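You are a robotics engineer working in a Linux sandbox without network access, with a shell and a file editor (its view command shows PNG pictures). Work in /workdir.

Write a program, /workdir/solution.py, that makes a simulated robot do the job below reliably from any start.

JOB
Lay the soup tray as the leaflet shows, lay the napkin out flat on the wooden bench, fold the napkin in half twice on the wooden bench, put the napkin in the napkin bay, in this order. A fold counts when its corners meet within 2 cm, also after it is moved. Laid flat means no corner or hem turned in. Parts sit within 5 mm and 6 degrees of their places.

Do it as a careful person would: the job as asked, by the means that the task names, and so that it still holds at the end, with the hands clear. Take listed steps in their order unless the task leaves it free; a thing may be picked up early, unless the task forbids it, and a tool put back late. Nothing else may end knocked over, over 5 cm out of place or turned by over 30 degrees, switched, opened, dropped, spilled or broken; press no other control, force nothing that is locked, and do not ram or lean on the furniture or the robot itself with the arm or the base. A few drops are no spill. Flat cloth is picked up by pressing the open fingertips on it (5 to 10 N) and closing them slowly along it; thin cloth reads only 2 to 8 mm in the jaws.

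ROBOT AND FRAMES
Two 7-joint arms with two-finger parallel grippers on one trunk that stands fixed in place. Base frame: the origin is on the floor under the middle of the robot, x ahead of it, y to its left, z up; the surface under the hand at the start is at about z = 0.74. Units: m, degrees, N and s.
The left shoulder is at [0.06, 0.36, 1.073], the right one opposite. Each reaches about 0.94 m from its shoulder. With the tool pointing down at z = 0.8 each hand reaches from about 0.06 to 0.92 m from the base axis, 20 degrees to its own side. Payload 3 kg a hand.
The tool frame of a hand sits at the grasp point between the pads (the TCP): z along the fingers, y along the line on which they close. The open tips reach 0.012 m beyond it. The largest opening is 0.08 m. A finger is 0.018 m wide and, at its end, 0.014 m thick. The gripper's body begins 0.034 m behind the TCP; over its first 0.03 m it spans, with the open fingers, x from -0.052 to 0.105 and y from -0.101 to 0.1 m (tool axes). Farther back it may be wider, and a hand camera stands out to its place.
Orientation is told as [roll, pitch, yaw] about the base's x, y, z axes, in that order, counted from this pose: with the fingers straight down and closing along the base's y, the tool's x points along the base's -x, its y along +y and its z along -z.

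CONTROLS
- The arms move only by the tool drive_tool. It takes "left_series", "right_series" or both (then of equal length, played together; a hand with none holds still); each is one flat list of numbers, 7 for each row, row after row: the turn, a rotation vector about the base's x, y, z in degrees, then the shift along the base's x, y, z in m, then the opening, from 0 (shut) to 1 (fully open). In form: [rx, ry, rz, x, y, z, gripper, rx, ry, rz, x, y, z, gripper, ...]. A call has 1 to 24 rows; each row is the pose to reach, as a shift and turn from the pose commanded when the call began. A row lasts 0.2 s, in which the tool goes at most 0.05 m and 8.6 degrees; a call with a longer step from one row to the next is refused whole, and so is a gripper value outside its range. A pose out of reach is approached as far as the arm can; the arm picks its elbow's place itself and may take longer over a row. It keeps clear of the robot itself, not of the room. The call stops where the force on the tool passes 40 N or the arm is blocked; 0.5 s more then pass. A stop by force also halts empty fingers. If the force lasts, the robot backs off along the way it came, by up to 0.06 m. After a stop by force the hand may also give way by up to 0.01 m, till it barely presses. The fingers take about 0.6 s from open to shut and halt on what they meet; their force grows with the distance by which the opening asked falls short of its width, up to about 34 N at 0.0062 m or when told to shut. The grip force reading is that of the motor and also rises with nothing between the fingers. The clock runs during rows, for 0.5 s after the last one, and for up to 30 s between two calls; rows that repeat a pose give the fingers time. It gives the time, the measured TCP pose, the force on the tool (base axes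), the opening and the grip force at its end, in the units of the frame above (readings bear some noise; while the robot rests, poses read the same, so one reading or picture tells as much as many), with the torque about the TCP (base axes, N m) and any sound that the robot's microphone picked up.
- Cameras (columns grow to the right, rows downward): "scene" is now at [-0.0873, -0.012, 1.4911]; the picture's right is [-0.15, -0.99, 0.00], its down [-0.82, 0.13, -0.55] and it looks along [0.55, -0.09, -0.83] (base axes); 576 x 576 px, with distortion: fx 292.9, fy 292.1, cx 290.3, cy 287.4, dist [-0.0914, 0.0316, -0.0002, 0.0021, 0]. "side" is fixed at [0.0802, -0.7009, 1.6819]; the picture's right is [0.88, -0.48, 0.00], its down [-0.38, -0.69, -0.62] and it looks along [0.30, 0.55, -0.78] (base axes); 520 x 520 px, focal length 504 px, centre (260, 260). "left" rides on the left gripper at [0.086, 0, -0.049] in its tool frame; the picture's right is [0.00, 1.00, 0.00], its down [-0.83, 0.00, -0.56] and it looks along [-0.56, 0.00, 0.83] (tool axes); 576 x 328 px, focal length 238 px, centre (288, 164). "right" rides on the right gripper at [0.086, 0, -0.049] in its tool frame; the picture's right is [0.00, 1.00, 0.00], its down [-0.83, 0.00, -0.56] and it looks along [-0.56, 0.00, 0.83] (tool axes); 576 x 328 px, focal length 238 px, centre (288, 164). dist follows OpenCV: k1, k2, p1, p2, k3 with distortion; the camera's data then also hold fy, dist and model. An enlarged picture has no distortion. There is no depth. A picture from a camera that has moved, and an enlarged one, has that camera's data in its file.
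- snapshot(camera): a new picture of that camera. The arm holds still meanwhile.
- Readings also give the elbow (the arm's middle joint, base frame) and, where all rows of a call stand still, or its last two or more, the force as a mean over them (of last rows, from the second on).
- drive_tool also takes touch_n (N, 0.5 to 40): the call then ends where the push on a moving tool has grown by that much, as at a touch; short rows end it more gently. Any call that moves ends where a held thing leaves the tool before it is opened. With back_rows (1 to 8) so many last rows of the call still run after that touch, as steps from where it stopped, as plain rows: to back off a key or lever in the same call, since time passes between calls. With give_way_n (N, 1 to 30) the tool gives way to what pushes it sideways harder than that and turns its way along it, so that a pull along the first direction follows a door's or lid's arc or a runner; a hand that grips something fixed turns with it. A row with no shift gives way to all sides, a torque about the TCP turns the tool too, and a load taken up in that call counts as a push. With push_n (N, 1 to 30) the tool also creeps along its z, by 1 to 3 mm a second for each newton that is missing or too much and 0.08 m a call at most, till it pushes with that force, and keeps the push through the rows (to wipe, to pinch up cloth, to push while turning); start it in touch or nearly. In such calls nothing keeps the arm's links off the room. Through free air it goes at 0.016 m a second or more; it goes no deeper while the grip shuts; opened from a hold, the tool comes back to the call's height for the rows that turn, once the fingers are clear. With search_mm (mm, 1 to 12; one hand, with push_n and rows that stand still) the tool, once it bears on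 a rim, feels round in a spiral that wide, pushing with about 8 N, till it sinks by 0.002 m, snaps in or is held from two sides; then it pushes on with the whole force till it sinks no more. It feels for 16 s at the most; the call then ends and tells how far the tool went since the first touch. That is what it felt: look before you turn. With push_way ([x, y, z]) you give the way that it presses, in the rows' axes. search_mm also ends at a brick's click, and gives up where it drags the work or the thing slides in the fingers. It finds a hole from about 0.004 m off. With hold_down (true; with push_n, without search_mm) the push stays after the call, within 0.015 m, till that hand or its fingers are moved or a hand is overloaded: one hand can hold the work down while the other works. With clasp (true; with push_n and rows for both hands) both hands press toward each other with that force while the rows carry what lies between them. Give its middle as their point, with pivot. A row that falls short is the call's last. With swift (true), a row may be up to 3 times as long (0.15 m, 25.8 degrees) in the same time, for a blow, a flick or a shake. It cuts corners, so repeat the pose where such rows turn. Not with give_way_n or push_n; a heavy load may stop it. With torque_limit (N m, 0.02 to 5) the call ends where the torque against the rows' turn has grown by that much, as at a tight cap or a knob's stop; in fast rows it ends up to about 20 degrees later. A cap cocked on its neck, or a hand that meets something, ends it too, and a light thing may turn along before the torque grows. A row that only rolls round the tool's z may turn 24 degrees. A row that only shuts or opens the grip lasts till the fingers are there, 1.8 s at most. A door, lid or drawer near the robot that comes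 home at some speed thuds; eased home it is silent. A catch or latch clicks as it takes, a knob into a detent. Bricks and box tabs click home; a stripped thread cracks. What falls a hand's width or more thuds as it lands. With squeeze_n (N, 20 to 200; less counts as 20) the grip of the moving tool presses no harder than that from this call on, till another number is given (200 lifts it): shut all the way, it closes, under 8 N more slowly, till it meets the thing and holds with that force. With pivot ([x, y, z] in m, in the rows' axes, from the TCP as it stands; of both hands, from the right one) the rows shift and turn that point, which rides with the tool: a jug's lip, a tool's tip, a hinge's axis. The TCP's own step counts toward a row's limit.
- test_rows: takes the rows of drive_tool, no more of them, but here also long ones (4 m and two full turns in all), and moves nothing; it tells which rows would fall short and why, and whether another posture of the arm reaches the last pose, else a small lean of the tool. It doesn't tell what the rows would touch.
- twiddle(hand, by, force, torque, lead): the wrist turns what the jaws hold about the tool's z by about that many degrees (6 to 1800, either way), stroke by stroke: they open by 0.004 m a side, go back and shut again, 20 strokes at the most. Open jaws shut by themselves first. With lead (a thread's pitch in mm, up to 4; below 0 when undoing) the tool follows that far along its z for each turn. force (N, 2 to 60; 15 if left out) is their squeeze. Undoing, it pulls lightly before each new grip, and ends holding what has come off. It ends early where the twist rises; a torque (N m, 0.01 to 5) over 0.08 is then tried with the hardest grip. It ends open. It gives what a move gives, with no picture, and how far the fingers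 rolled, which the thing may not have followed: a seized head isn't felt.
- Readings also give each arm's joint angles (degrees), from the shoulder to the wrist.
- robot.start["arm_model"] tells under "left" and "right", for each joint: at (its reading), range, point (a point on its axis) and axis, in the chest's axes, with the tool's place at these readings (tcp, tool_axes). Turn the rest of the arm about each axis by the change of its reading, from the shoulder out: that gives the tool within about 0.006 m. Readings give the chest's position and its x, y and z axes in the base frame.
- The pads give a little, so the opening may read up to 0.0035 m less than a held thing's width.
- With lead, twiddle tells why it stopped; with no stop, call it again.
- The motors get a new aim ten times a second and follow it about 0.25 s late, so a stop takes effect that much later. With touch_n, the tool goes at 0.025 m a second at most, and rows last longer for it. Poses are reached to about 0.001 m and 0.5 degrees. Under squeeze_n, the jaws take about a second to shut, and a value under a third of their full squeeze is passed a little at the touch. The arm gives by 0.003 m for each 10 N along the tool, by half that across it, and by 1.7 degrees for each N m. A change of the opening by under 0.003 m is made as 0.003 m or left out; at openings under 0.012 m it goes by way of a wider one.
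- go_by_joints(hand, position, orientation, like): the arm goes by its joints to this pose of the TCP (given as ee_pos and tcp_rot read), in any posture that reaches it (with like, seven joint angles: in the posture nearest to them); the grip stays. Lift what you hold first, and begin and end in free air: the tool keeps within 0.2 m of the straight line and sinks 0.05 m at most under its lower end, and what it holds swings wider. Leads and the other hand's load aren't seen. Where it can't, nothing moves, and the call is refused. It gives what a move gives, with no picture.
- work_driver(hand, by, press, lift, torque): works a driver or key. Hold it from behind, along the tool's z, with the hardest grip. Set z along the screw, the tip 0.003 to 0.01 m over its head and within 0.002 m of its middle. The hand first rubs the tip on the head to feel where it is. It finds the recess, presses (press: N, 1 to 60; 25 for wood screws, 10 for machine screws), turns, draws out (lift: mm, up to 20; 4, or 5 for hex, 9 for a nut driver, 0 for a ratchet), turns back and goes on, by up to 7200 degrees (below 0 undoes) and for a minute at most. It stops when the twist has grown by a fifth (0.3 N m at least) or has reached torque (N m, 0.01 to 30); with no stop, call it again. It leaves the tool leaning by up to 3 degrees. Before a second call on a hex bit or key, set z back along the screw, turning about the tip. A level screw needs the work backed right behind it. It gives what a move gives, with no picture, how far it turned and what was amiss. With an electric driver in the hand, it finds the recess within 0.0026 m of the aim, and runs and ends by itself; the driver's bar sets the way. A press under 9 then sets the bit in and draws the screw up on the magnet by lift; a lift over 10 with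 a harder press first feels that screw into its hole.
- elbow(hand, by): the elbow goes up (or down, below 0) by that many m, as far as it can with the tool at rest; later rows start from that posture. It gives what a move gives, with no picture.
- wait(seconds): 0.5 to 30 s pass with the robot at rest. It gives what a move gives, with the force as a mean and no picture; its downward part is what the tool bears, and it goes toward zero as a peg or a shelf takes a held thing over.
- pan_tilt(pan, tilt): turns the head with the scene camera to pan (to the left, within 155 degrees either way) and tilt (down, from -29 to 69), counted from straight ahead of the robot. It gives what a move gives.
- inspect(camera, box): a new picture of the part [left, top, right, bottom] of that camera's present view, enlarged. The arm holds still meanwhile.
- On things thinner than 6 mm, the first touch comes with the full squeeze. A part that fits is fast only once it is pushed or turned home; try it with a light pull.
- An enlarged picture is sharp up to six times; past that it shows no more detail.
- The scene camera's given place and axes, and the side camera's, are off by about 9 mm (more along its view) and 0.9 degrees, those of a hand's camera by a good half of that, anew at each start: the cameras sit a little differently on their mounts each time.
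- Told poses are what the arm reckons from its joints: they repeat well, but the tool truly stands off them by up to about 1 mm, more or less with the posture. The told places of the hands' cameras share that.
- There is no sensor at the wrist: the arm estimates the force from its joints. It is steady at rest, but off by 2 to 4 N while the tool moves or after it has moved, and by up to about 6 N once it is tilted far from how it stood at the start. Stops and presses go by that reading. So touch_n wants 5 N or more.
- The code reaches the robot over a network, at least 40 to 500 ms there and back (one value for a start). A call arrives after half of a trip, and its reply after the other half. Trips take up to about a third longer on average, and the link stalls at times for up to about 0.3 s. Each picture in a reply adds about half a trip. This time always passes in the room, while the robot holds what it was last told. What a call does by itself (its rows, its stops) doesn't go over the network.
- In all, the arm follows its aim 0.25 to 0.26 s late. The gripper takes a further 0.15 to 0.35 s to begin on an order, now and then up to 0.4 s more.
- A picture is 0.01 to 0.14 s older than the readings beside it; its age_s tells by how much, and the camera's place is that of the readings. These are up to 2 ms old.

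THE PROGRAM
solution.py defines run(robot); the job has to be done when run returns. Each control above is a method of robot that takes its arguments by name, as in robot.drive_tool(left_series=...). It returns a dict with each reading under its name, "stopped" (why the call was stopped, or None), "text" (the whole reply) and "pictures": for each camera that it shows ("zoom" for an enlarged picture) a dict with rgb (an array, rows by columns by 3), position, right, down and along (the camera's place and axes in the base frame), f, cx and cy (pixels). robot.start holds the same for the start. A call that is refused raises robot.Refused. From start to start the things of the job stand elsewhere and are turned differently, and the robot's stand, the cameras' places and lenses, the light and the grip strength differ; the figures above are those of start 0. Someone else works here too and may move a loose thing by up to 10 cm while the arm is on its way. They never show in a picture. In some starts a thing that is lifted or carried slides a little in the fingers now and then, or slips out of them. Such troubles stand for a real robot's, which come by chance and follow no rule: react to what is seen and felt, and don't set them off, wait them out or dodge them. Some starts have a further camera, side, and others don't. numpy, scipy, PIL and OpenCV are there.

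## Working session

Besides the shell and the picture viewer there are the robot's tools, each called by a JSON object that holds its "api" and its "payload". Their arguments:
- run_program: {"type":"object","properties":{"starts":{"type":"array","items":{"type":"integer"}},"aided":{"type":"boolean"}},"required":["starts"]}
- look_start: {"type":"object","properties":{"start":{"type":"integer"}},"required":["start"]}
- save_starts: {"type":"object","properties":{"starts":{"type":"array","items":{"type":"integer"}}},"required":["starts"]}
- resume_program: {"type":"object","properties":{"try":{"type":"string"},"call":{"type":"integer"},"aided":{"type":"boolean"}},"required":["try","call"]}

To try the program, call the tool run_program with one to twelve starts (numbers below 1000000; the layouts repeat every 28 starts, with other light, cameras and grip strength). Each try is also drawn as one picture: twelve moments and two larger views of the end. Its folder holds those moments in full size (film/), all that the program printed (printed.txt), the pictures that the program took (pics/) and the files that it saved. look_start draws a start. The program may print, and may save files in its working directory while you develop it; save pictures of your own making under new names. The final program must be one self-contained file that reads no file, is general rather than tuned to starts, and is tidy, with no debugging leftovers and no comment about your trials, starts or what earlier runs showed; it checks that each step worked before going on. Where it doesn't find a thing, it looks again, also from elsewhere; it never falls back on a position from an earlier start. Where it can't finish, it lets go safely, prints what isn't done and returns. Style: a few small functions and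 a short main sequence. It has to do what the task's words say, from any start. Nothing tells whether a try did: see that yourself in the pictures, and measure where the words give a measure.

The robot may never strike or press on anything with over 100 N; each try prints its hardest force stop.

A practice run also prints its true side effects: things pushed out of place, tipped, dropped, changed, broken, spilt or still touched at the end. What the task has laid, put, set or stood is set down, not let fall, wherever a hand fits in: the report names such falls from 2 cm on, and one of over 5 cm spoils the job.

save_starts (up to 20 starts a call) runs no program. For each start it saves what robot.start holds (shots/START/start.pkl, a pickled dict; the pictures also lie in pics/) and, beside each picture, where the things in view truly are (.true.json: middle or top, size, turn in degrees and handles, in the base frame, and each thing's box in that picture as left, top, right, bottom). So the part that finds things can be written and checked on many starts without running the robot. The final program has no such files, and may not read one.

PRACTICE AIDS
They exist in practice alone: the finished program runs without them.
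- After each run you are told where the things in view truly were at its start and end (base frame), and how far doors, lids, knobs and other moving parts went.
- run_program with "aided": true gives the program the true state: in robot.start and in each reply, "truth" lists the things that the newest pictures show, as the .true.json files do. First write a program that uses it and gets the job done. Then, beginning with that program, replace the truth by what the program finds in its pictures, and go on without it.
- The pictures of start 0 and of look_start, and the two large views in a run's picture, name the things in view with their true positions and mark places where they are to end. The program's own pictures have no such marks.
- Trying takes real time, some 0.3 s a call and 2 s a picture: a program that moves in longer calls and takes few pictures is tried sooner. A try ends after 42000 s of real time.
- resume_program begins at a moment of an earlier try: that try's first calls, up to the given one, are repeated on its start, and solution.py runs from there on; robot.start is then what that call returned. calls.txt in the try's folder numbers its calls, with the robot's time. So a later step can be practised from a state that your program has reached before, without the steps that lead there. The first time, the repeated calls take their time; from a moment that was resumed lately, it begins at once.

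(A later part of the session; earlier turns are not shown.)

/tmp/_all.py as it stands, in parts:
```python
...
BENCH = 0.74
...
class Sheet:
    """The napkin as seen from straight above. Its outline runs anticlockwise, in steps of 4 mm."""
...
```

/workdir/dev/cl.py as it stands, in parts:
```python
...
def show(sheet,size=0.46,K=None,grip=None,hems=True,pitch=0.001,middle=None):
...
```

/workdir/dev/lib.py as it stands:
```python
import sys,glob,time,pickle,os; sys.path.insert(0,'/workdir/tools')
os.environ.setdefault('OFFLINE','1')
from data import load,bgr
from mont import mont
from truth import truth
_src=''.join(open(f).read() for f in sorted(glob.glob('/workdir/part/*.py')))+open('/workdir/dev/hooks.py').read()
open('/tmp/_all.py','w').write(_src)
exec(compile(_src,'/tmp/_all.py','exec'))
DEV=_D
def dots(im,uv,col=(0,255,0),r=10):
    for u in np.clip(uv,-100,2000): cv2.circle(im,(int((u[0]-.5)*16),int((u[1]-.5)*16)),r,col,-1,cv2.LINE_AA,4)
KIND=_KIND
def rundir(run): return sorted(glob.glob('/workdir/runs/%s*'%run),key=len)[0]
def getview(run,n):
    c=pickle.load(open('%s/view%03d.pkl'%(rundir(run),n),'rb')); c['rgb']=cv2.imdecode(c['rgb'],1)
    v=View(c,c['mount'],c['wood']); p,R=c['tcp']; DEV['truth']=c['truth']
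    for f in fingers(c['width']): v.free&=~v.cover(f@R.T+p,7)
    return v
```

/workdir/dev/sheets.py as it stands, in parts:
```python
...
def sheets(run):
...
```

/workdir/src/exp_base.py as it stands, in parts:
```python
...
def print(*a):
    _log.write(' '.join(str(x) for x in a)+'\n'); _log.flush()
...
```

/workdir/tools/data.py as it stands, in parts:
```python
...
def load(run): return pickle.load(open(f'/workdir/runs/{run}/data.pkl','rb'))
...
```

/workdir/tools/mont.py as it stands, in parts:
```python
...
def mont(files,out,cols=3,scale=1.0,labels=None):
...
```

{"api": "run_program", "payload": {"starts": [1,3,12,21,23,25], "aided": true}}

```text
start 1: the program ran to its end; ended at 181 s after 96 calls; force stops 2, the hardest at 40 N; side effects: none; picture: runs/071_start1/film.png
truly, at the start (base frame, m): soup tray middle [0.436, -0.153, 0.751], turned -178.0 degrees; straw bowl stand middle [0.281, -0.448, 0.762], turned -131.0 degrees; clay soup bowl middle [0.294, -0.688, 0.777], turned -140.0 degrees; soup bowl lid middle [0.443, -0.563, 0.771], turned -90.0 degrees; sauce dish middle [0.644, -0.555, 0.757], turned 13.0 degrees; sauce dish middle [0.577, -0.662, 0.767], turned 66.0 degrees; sauce dish middle [0.498, -0.635, 0.767], turned -90.0 degrees; cork coaster middle [0.43, -0.409, 0.754], turned 9.0 degrees; red clay tumbler middle [0.518, -0.459, 0.786], turned -90.0 degrees; salt shaker middle [0.656, -0.468, 0.769], turned -126.0 degrees; napkin middle [0.785, 0.268, 0.756], its own corners [[0.752, 0.24, 0.741], [0.739, 0.266, 0.772], [0.724, 0.328, 0.741], [0.876, 0.213, 0.741]], 28% lying open; wooden bench top [0.63, -0.2, 0.74], turned -90.0 degrees; napkin bay top [0.497, -0.105, 0.746], turned -178.0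 degrees; tray leaflet middle [0.78, -0.171, 0.873], turned -90.0 degrees; table ware board middle [0.44, -0.545, 0.745], turned -90.0 degrees
truly, at the end (base frame, m): soup tray middle [0.436, -0.153, 0.751], turned -178.0 degrees; straw bowl stand middle [0.281, -0.448, 0.762], turned -131.0 degrees; clay soup bowl middle [0.294, -0.688, 0.777], turned -140.0 degrees; soup bowl lid middle [0.443, -0.563, 0.771], turned -90.0 degrees; sauce dish middle [0.644, -0.555, 0.757], turned 13.0 degrees; sauce dish middle [0.577, -0.662, 0.767], turned 66.0 degrees; sauce dish middle [0.498, -0.635, 0.767], turned -90.0 degrees; cork coaster middle [0.43, -0.409, 0.754], turned 9.0 degrees; red clay tumbler middle [0.518, -0.459, 0.786], turned -90.0 degrees; salt shaker middle [0.656, -0.468, 0.769], turned -126.0 degrees; napkin middle [0.785, 0.268, 0.756], its own corners [[0.752, 0.24, 0.741], [0.739, 0.266, 0.772], [0.724, 0.328, 0.741], [0.876, 0.213, 0.741]], 28% lying open; wooden bench top [0.63, -0.2, 0.74], turned -90.0 degrees; napkin bay top [0.497, -0.105, 0.746], turned -178.0 degrees; tray leaflet middle [0.78, -0.171, 0.873], turned -90.0 degrees; table ware board middle [0.44, -0.545, 0.745], turned -90.0 degrees

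start 3: the program ran to its end; ended at 159 s after 96 calls; force stops 7, the hardest at 42 N; side effects: none; picture: runs/071_start3/film.png
truly, at the start (base frame, m): soup tray middle [0.492, -0.069, 0.751], turned -87.0 degrees; straw bowl stand middle [0.356, -0.434, 0.762], turned 20.0 degrees; clay soup bowl middle [0.339, -0.6, 0.781], turned -91.0 degrees; soup bowl lid middle [0.493, -0.513, 0.771], turned -90.0 degrees; sauce dish middle [0.715, -0.531, 0.757], turned -73.0 degrees; sauce dish middle [0.625, -0.565, 0.767], turned -90.0 degrees; sauce dish middle [0.548, -0.585, 0.767], turned -90.0 degrees; cork coaster middle [0.484, -0.409, 0.757], turned -90.0 degrees; red clay tumbler middle [0.7, -0.407, 0.776], turned 179.0 degrees; salt shaker middle [0.556, -0.427, 0.779], turned 12.0 degrees; napkin middle [0.81, 0.344, 0.754], its own corners [[0.778, 0.307, 0.741], [0.721, 0.362, 0.741], [0.821, 0.453, 0.741], [0.91, 0.265, 0.741]], 38% lying open; wooden bench top [0.68, -0.15, 0.74], turned -90.0 degrees; napkin bay top [0.442, -0.009, 0.746], turned -87.0 degrees; table ware board middle [0.49, -0.495, 0.745], turned -90.0 degrees; tray leaflet middle [0.817, -0.114, 0.873], turned -82.0 degrees
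truly, at the end (base frame, m): soup tray middle [0.492, -0.069, 0.751], turned -87.0 degrees; straw bowl stand middle [0.356, -0.434, 0.762], turned 20.0 degrees; clay soup bowl middle [0.339, -0.6, 0.781], turned -91.0 degrees; soup bowl lid middle [0.493, -0.513, 0.771], turned -90.0 degrees; sauce dish middle [0.715, -0.531, 0.757], turned -73.0 degrees; sauce dish middle [0.625, -0.565, 0.767], turned -90.0 degrees; sauce dish middle [0.548, -0.585, 0.767], turned -90.0 degrees; cork coaster middle [0.484, -0.409, 0.757], turned -90.0 degrees; red clay tumbler middle [0.7, -0.407, 0.776], turned 179.0 degrees; salt shaker middle [0.556, -0.427, 0.779], turned 12.0 degrees; napkin middle [0.81, 0.344, 0.754], its own corners [[0.778, 0.307, 0.741], [0.721, 0.362, 0.741], [0.821, 0.453, 0.741], [0.91, 0.265, 0.741]], 38% lying open; wooden bench top [0.68, -0.15, 0.74], turned -90.0 degrees; napkin bay top [0.442, -0.009, 0.746], turned -87.0 degrees; table ware board middle [0.49, -0.495, 0.745], turned -90.0 degrees; tray leaflet middle [0.817, -0.114, 0.873], turned -82.0 degrees

start 12: the program ran to its end; ended at 176 s after 96 calls; force stops 3, the hardest at 40 N; side effects: none; picture: runs/071_start12/film.png
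truly, at the start (base frame, m): soup tray middle [0.433, -0.073, 0.751], turned 5.0 degrees; straw bowl stand middle [0.305, -0.374, 0.762], turned 52.0 degrees; clay soup bowl middle [0.305, -0.55, 0.781], turned 17.0 degrees; soup bowl lid middle [0.443, -0.463, 0.771], turned -90.0 degrees; sauce dish middle [0.602, -0.441, 0.767], turned 36.0 degrees; sauce dish middle [0.547, -0.539, 0.767], turned 5.0 degrees; sauce dish middle [0.464, -0.589, 0.757], turned 120.0 degrees; cork coaster middle [0.425, -0.344, 0.757], turned 43.0 degrees; red clay tumbler middle [0.518, -0.359, 0.786], turned -90.0 degrees; salt shaker middle [0.646, -0.365, 0.756], turned 85.0 degrees; napkin middle [0.852, 0.368, 0.756], its own corners [[0.838, 0.331, 0.741], [0.773, 0.366, 0.748], [0.772, 0.421, 0.743], [0.939, 0.353, 0.741]], 27% lying open; wooden bench top [0.63, -0.1, 0.74], turned -90.0 degrees; napkin bay top [0.375, -0.125, 0.746], turned 5.0 degrees; tray leaflet middle [0.768, -0.049, 0.873], turned -81.0 degrees; table ware board middle [0.44, -0.445, 0.745], turned -90.0 degrees
truly, at the end (base frame, m): soup tray middle [0.433, -0.073, 0.751], turned 5.0 degrees; straw bowl stand middle [0.305, -0.374, 0.762], turned 52.0 degrees; clay soup bowl middle [0.305, -0.55, 0.781], turned 17.0 degrees; soup bowl lid middle [0.443, -0.463, 0.771], turned -90.0 degrees; sauce dish middle [0.602, -0.441, 0.767], turned 36.0 degrees; sauce dish middle [0.547, -0.539, 0.767], turned 5.0 degrees; sauce dish middle [0.464, -0.589, 0.757], turned 120.0 degrees; cork coaster middle [0.425, -0.344, 0.757], turned 43.0 degrees; red clay tumbler middle [0.518, -0.359, 0.786], turned -90.0 degrees; salt shaker middle [0.646, -0.365, 0.756], turned 85.0 degrees; napkin middle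 [0.852, 0.368, 0.756], its own corners [[0.838, 0.331, 0.741], [0.773, 0.366, 0.748], [0.772, 0.421, 0.743], [0.939, 0.353, 0.741]], 27% lying open; wooden bench top [0.63, -0.1, 0.74], turned -90.0 degrees; napkin bay top [0.375, -0.125, 0.746], turned 5.0 degrees; tray leaflet middle [0.768, -0.049, 0.873], turned -81.0 degrees; table ware board middle [0.44, -0.445, 0.745], turned -90.0 degrees

start 21: the program ran to its end; ended at 202 s after 120 calls; force stops 8, the hardest at 77 N; side effects: none; picture: runs/071_start21/film.png
truly, at the start (base frame, m): soup tray middle [0.446, -0.054, 0.751], turned 100.0 degrees; straw bowl stand middle [0.318, -0.383, 0.762], turned -88.0 degrees; clay soup bowl middle [0.327, -0.511, 0.781], turned -88.0 degrees; soup bowl lid middle [0.436, -0.462, 0.771], turned -88.0 degrees; sauce dish middle [0.654, -0.365, 0.757], turned -71.0 degrees; sauce dish middle [0.57, -0.509, 0.767], turned -88.0 degrees; sauce dish middle [0.458, -0.588, 0.757], turned 119.0 degrees; cork coaster middle [0.423, -0.359, 0.757], turned -88.0 degrees; red clay tumbler middle [0.507, -0.356, 0.786], turned -88.0 degrees; salt shaker middle [0.572, -0.349, 0.779], turned -88.0 degrees; napkin middle [0.81, 0.37, 0.757], its own corners [[0.773, 0.35, 0.741], [0.748, 0.422, 0.741], [0.787, 0.449, 0.743], [0.862, 0.271, 0.741]], 29% lying open; wooden bench top [0.63, -0.1, 0.74], turned -90.0 degrees; napkin bay top [0.503, -0.107, 0.746], turned 100.0 degrees; tray leaflet middle [0.783, -0.066, 0.873], turned -100.0 degrees; table ware board middle [0.433, -0.444, 0.745], turned -88.0 degrees
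truly, at the end (base frame, m): soup tray middle [0.446, -0.054, 0.751], turned 100.0 degrees; straw bowl stand middle [0.318, -0.383, 0.762], turned -88.0 degrees; clay soup bowl middle [0.327, -0.511, 0.781], turned -88.0 degrees; soup bowl lid middle [0.436, -0.462, 0.771], turned -88.0 degrees; sauce dish middle [0.654, -0.365, 0.757], turned -71.0 degrees; sauce dish middle [0.57, -0.509, 0.767], turned -88.0 degrees; sauce dish middle [0.458, -0.588, 0.757], turned 119.0 degrees; cork coaster middle [0.423, -0.359, 0.757], turned -88.0 degrees; red clay tumbler middle [0.507, -0.356, 0.786], turned -88.0 degrees; salt shaker middle [0.572, -0.349, 0.779], turned -88.0 degrees; napkin middle [0.81, 0.37, 0.757], its own corners [[0.773, 0.35, 0.741], [0.748, 0.422, 0.741], [0.787, 0.449, 0.743], [0.862, 0.271, 0.741]], 29% lying open; wooden bench top [0.63, -0.1, 0.74], turned -90.0 degrees; napkin bay top [0.503, -0.107, 0.746], turned 100.0 degrees; tray leaflet middle [0.783, -0.066, 0.873], turned -100.0 degrees; table ware board middle [0.433, -0.444, 0.745], turned -88.0 degrees

start 23: the program ran to its end; ended at 158 s after 96 calls; force stops 12, the hardest at 75 N; side effects: none; picture: runs/071_start23/film.png
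truly, at the start (base frame, m): soup tray middle [0.482, -0.157, 0.751], turned 105.0 degrees; straw bowl stand middle [0.378, -0.429, 0.762], turned -90.0 degrees; clay soup bowl middle [0.337, -0.583, 0.781], turned 19.0 degrees; soup bowl lid middle [0.493, -0.513, 0.771], turned -90.0 degrees; sauce dish middle [0.703, -0.463, 0.757], turned 74.0 degrees; sauce dish middle [0.61, -0.639, 0.757], turned 112.0 degrees; sauce dish middle [0.515, -0.63, 0.762], turned -37.0 degrees; cork coaster middle [0.484, -0.409, 0.757], turned -90.0 degrees; red clay tumbler middle [0.698, -0.551, 0.776], turned 100.0 degrees; salt shaker middle [0.633, -0.405, 0.779], turned -90.0 degrees; napkin middle [0.831, 0.359, 0.756], its own corners [[0.792, 0.322, 0.741], [0.745, 0.39, 0.748], [0.867, 0.434, 0.746], [0.898, 0.257, 0.741]], 36% lying open; wooden bench top [0.68, -0.15, 0.74], turned -90.0 degrees; napkin bay top [0.543, -0.205, 0.746], turned 105.0 degrees; tray leaflet middle [0.835, -0.19, 0.873], turned -102.0 degrees; table ware board middle [0.49, -0.495, 0.745], turned -90.0 degrees
truly, at the end (base frame, m): soup tray middle [0.482, -0.157, 0.751], turned 105.0 degrees; straw bowl stand middle [0.378, -0.429, 0.762], turned -90.0 degrees; clay soup bowl middle [0.337, -0.583, 0.781], turned 19.0 degrees; soup bowl lid middle [0.493, -0.513, 0.771], turned -90.0 degrees; sauce dish middle [0.703, -0.463, 0.757], turned 74.0 degrees; sauce dish middle [0.61, -0.639, 0.757], turned 112.0 degrees; sauce dish middle [0.515, -0.63, 0.762], turned -37.0 degrees; cork coaster middle [0.484, -0.409, 0.757], turned -90.0 degrees; red clay tumbler middle [0.698, -0.551, 0.776], turned 100.0 degrees; salt shaker middle [0.633, -0.405, 0.779], turned -90.0 degrees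; napkin middle [0.831, 0.359, 0.756], its own corners [[0.792, 0.322, 0.741], [0.745, 0.39, 0.748], [0.867, 0.434, 0.746], [0.898, 0.257, 0.741]], 36% lying open; wooden bench top [0.68, -0.15, 0.74], turned -90.0 degrees; napkin bay top [0.543, -0.205, 0.746], turned 105.0 degrees; tray leaflet middle [0.835, -0.19, 0.873], turned -102.0 degrees; table ware board middle [0.49, -0.495, 0.745], turned -90.0 degrees

start 25: the program ran to its end; ended at 175 s after 96 calls; force stops 3, the hardest at 40 N; side effects: none; picture: runs/071_start25/film.png
truly, at the start (base frame, m): soup tray middle [0.504, -0.088, 0.751], turned 95.0 degrees; straw bowl stand middle [0.378, -0.387, 0.762], turned -87.0 degrees; clay soup bowl middle [0.353, -0.53, 0.781], turned 116.0 degrees; soup bowl lid middle [0.492, -0.51, 0.771], turned -92.0 degrees; sauce dish middle [0.637, -0.489, 0.767], turned 69.0 degrees; sauce dish middle [0.622, -0.566, 0.767], turned -92.0 degrees; sauce dish middle [0.545, -0.583, 0.767], turned -92.0 degrees; cork coaster middle [0.486, -0.406, 0.757], turned -92.0 degrees; red clay tumbler middle [0.593, -0.38, 0.786], turned -164.0 degrees; salt shaker middle [0.716, -0.45, 0.769], turned -102.0 degrees; napkin middle [0.826, 0.347, 0.756], its own corners [[0.795, 0.313, 0.741], [0.743, 0.365, 0.751], [0.843, 0.463, 0.741], [0.904, 0.255, 0.741]], 35% lying open; wooden bench top [0.68, -0.15, 0.74], turned -90.0 degrees; napkin bay top [0.556, -0.146, 0.746], turned 95.0 degrees; table ware board middle [0.49, -0.492, 0.745], turned -92.0 degrees; tray leaflet middle [0.835, -0.103, 0.873], turned -82.0 degrees
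truly, at the end (base frame, m): soup tray middle [0.504, -0.088, 0.751], turned 95.0 degrees; straw bowl stand middle [0.378, -0.387, 0.762], turned -87.0 degrees; clay soup bowl middle [0.353, -0.53, 0.781], turned 116.0 degrees; soup bowl lid middle [0.492, -0.51, 0.771], turned -92.0 degrees; sauce dish middle [0.637, -0.489, 0.767], turned 69.0 degrees; sauce dish middle [0.622, -0.566, 0.767], turned -92.0 degrees; sauce dish middle [0.545, -0.583, 0.767], turned -92.0 degrees; cork coaster middle [0.486, -0.406, 0.757], turned -92.0 degrees; red clay tumbler middle [0.593, -0.38, 0.786], turned -164.0 degrees; salt shaker middle [0.716, -0.45, 0.769], turned -102.0 degrees; napkin middle [0.826, 0.347, 0.756], its own corners [[0.795, 0.313, 0.741], [0.743, 0.365, 0.751], [0.843, 0.463, 0.741], [0.904, 0.255, 0.741]], 35% lying open; wooden bench top [0.68, -0.15, 0.74], turned -90.0 degrees; napkin bay top [0.556, -0.146, 0.746], turned 95.0 degrees; table ware board middle [0.49, -0.492, 0.745], turned -92.0 degrees; tray leaflet middle [0.835, -0.103, 0.873], turned -82.0 degrees
```

```bash
cd /workdir; python - <<'EOF'
import re
for s in (1,3,12,21,23,25):
    row=''
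    for l in open('runs/071_start%d/log.txt'%s):
        if l.startswith('P '): row+='\n'+l.strip()+' '
        m=re.match(r'S \w (\w+) (-|STOP.{5}) \[(.*?)\] (\S+) \[(.*?)\]',l)
        if m:
            F=[float(x) for x in m[3].split()]; J=[float(x) for x in m[5].split()]
            row+='%s%.0f '%('' if m[2]=='-' else m[2].replace(' ','')+':',F[2])
            if m[1]=='close': row+='J%.0f,%.0f'%(J[1],J[2])
    L=row.strip().split('\n')
    for a,b in zip(L[::2],L[1::2]): print(a[2:].ljust(48),b[12:])
EOF
```

```text
A 0.36 0.28 1 1 6 6 J20,7                        8 -1 5 8 9 J20,6
A 0.4 0.28 1 2 8 3 J20,-6                         -1 6 6 6 J20,-6
A 0.44 0.28 1 0 8 5 J22,-1                       8 -1 1 7 8 J22,-1
A 0.48 0.28 1 7 7 7 J24,0                        8 -1 2 6 5 J24,0
A 0.36 0.42 1 2 8 9 J20,-4                       2 -1 0 10 11 J20,-4
A 0.4 0.42 1 3 7 6 J20,-4                         -1 1 9 7 J20,-4
A 0.44 0.42 1 10 7 5 J22,-4                      2 -1 3 6 STOP40N:0 J22,-4
A 0.48 0.42 1 4 9 STOP40N:2 J24,-2               2 -1 5 8 6 J24,-2
B 0.36 0.28 1 4 6 STOP40N:-2 J20,1               8 -1 4 11 12 J20,-6
B 0.4 0.28 1 4 7 STOP40N:0 J21,-6                 -1 -0 9 8 J20,-1
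B 0.44 0.28 1 2 5 STOP40N:1 J22,-1               8 -1 4 8 4 J21,-1
B 0.48 0.28 1 2 7 -1 J25,0                       8 -1 6 5 6 J23,0
B 0.36 0.42 1 1 10 5 J20,-7                      2 -1 1 11 4 J20,1
B 0.4 0.42 1 3 6 STOP40N:6 J20,-6                 -1 -0 10 7 J20,0
B 0.44 0.42 1 0 6 STOP40N:1 J22,-4               2 -1 2 8 STOP42N:0 J21,-3
B 0.48 0.42 1 4 9 STOP40N:-1 J24,0               2 -1 -0 8 5 J23,0
C 0.36 0.28 1 0 6 10 J20,6                       8 -1 1 8 16 J20,6
C 0.4 0.28 1 3 7 STOP40N:2 J21,-6                 -1 1 11 11 J20,-6
C 0.44 0.28 1 1 7 8 J22,-1                       8 -1 1 6 10 J22,-1
C 0.48 0.28 1 1 6 6 J24,-1                       8 -1 -1 4 8 J24,-0
C 0.36 0.42 1 3 14 11 J20,-5                     2 -1 STOP40N:1 15 13 J20,-4
C 0.4 0.42 1 1 8 2 J20,-4                         -1 2 9 9 J20,-4
C 0.44 0.42 1 1 7 10 J22,-4                      2 -1 1 6 4 J22,-4
C 0.48 0.42 1 1 6 STOP40N:1 J24,-3               2 -1 2 6 10 J24,-3
D 0.36 0.28 1 1 7 STOP40N:0 J20,7                8 -1 -0 11 7 J20,1
D 0.4 0.28 1 -1 6 8 J44,-57                       -1 1 0 7 J40,-56
D 0.44 0.28 1 -0 6 7 J44,-55                     8 -1 -2 8 8 J41,-54
D 0.48 0.28 1 1 8 8 J45,52                       8 -1 -1 7 6 J42,51
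D 0.36 0.42 1 -2 STOP40N:-1 STOP77N:-2 J41,-57   2 -1 -0 STOP40N:-1 8 J39,-57
D 0.4 0.42 1 -1 7 STOP74N:-0 J41,-56              -1 -1 8 STOP57N:-0 J41,-55
D 0.44 0.42 1 0 7 STOP47N:-0 J42,-53             2 -1 -0 9 7 J40,-52
D 0.48 0.42 1 0 8 STOP50N:1 J44,51               2 -1 1 6 6 J41,50
E 0.36 0.28 1 3 8 STOP40N:1 J20,31               8 -1 4 3 STOP40N:1 J20,32
E 0.4 0.28 1 5 10 STOP53N:2 J19,6                 -1 1 STOP46N:0 10 J18,8
E 0.44 0.28 1 5 7 STOP40N:0 J23,-13              8 -1 4 4 8 J21,-12
E 0.48 0.28 1 3 5 STOP40N:2 J25,-14              8 -1 3 8 7 J24,-13
E 0.36 0.42 1 STOP40N:2 8 STOP75N:2 J19,34       2 -1 2 STOP40N:1 STOP60N:2 J18,36
E 0.4 0.42 1 2 7 9 J20,21                         -1 2 3 11 J19,24
E 0.44 0.42 1 10 8 6 J22,3                       2 -1 3 2 STOP40N:4 J21,4
E 0.48 0.42 1 10 7 STOP40N:0 J24,4               2 -1 4 6 9 J23,5
F 0.36 0.28 1 3 8 STOP40N:0 J20,4                8 -1 1 6 5 J20,-1
F 0.4 0.28 1 2 7 7 J22,-9                         -1 1 9 6 J20,-2
F 0.44 0.28 1 1 9 7 J22,-1                       8 -1 1 8 6 J21,-0
F 0.48 0.28 1 1 5 STOP40N:1 J25,-1               8 -1 1 9 6 J23,-0
F 0.36 0.42 1 1 6 6 J20,-7                       2 -1 2 6 4 J20,2
F 0.4 0.42 1 1 8 STOP40N:0 J21,-6                 -1 1 4 -0 J20,0
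F 0.44 0.42 1 1 6 2 J22,-0                       2 -1 1 6 9 J21,-0
F 0.48 0.42 1 2 7 8 J25,0                        2 -1 1 8 7 J23,0
```

```bash
cd /workdir; cat dev/plan2.py; cat dev/cl.py; grep -E "sheet v(13|20|21|28) " runs/068_start11/log.txt | cut -c1-200; python -c "
import pickle;b=pickle.load(open('runs/068_start11/bench.pkl','rb'));print(b['tray'],b['front'],b['left'])"
```

```text
exec(open('/workdir/dev/lib.py').read())
def true_bench(s):
    T={t['name']:t for t in truth(s)}
    b=Bench(None); tr,lf,be=T['soup tray'],T['tray leaflet'],T['wooden bench']
    b.tray=np.r_[tr['centre'][:2],tr['yaw']]; b.leaflet=np.r_[lf['centre'][:2]-.0965*towards(lf['yaw']+90),lf['yaw']+90]
    b.front=be['top'][0]-.40; b.left=be['top'][1]+.69
    for step in LAYING: b.pieces.append(place_of(b,step))
    return b
if __name__=='__main__':
  for s in map(int,sys.argv[1:]):
    os.environ['OFFLINE']='0'
    b=true_bench(s); t=time.time(); sq=survey(b); print('== %d front %.2f left %.2f tray'%(s,b.front,b.left),b.tray.round(2),len(sq),'%.1fs'%(time.time()-t))
    os.environ['OFFLINE']='1'
    os.environ['OFFLINE']='0'; out=[]
    _n=note
    def note(*a): out.append(a)
    for side in (-1,1):
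        for half,c in ((.06,[]),(.08,[0]),(.08,[180]),(.14,[0,180])): plan_lay(b.relief(),sq,Hold((0,0),90,side,half),c)
    print('   ',*['%s,%s,L%s/%.1f'%(*[v[:4] for v in a[1][0][0][2:].replace(']','').split()[:3]],a[1][0][1]) for a in out]); out=[]
    for aside in (.02,-.02): plan_bay(b,.126,aside)
    print('    bay',*[(round(a[1][0]),round(a[1][1]-a[1][0]),a[1][2],round(a[2],1)) for a in out],'t %.1f'%(time.time()-t)); note=_n
__name__='x'
exec(open('/workdir/dev/plan2.py').read())
def show(sheet,size=0.46,K=None,grip=None,hems=True,pitch=0.001,middle=None):
    m=sheet.middle if middle is None else middle
    n=int(size/pitch); c=m-size/2
    im=ground(sheet.view,sheet.view.rgb,BENCH+.001,c,(n,n),pitch).astype(np.uint8)[::-1,::-1,::-1].copy()
    px=lambda p:(n-.5-(np.asarray(p)[...,:2]-c)/pitch)[...,::-1]
    if hems:
        for p,h in zip(sheet.outline,sheet.hems()): dots(im,px(p)[None],(255,int(255*h),0) if h<.5 else (0,255,0),20)
    if K is not None:
        for k,col in zip(K,[(0,255,255),(255,0,255),(255,255,0),(255,255,255)]): cv2.circle(im,tuple(np.int32(px(k)*16)),70,col,1,cv2.LINE_AA,4)
    if grip is not None and grip[0] is not None:
        for s in (1,-1): cv2.circle(im,tuple(np.int32(px(grip[0]+s*grip[2]*towards(grip[1])))),7,(255,0,0),-1)
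    return im
 sheet v13 share 0.527 whole 1 [0.5249 0.4846] NAP open 0.51 top 0.790 d [111, 195, 226, 196, 128, 305] K [[486, 438, 741], [387, 387, 742], [578, 349, 741], [633, 568, 741]]
 sheet v20 share 0.331 whole 1 [0.5791 0.4707] NAP open 0.33 top 0.774 d [204, 143, 34, 106, 106, 177] K [[473, 465, 742], [647, 572, 742], [577, 447, 744], [566, 415, 741]]
 sheet v21 share 0.392 whole 1 [0.5791 0.487] NAP open 0.39 top 0.772 d [117, 59, 183, 40, 175, 128] K [[580, 532, 741], [518, 433, 744], [493, 380, 747], [616, 515, 741]]
 sheet v28 share 0.358 whole 1 [0.5824 0.464] NAP open 0.35 top 0.776 d [123, 180, 107, 138, 86, 145] K [[510, 497, 752], [625, 540, 751], [498, 413, 741], [604, 397, 741]]
[4.39001720e-01 7.04195783e-02 2.84384389e+02] 0.23199999999999998 0.6922516069796217
```

```bash
cd /workdir; cat > dev/sv2.py <<'EOF'
"""sv2.py size run:view ..."""
import sys
_a=sys.argv; sys.argv=['x']
exec(open('/workdir/dev/sheets.py').read())
ims=[];labs=[]
for t in _a[2:]:
    run,n=t.split(':'); d=[d for d in sheets(run) if d['n']==int(n)][0]
    sh=Sheet(getview(run,d['n']),d['mid'],BENCH+.001)
    ims.append(cv2.resize(show(sh,0.42,d['K'],d['grip']),(int(_a[1]),)*2,interpolation=cv2.INTER_AREA)); labs.append('%s v%d %.2f %s'%(run.split('start')[1],d['n'],d['share'],d['txt']))
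mont(ims,'/workdir/view/a.png',max(1,1700//int(_a[1])),1,labs)
EOF
python dev/sv2.py 340 068_start0:21 068_start0:23 068_start0:25 068_start0:27 068_start6:27 068_start3:13 068_start3:14 068_start3:15 068_start3:18 068_start5:19 068_start5:21 068_start23:23 068_start23:25 068_start6:16 068_start12:17; grep -h OFF runs/068_start{0,3,5,6,12,15,23}/log.txt | cut -c1-100
```

```text
  OFF (((-31 -66 5)) ((-2 -39 1) (-31 84 5)))
  OFF (((0 -13 0)) ((2 11 22)))
  OFF (((-22 40 2)) ((-2 -2 1)))
  OFF (((9 -1 0)) ((-38 16 2)))
  OFF (((-18 1 14)) ((-70 0 0)))
  OFF (((9 -2 0)) ((8 3 2)))
  OFF (((-54 0 0)) ((-88 18 0)))
  OFF (((8 0 0)) ((-12 -13 1)))
  OFF (((11 9 1)) ((3 1 0)))
  OFF (((10 33 1)) ((3 -4 0)))
  OFF (((5 57 10)) ((-69 -28 1)))
  OFF (((-1 -4 0)) ((-74 -6 9)))
  OFF (((-26 14 1)) ((-72 0 0)))
  OFF (((-25 43 2)) ((2 3 0)))
  OFF (((-21 4 1)) ((8 6 0)))
  OFF (((-36 70 1)) ((14 3 1)))
  OFF (((19 9 24)) ((3 -13 1)))
  OFF (((-4 3 0)) ((9 0 1)))
  OFF (((-13 -8 0)) ((-37 -2 1)))
  OFF (((-24 60 7)) ((-40 6 9)))
  OFF (((-40 75 5)) ())
  OFF (((-21 0 3)) ((-19 -9 2)))
  OFF (((-30 1 1)) ((11 -4 2)))
  OFF (((8 -2 1) (10 4 0)) ((4 0 0) (-11 -8 1)))
  OFF (() ((-71 9 1)))
  OFF (((6 10 1)) ((8 2 0)))
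  OFF (((-2 2 0) (9 0 5)) ((-5 -3 1) (7 4 0)))
  OFF (((-15 -2 27)) ())
  OFF (((-57 11 0)) ((-97 -3 1)))
  OFF (((-19 -5 0)) ((-36 -6 3)))
```

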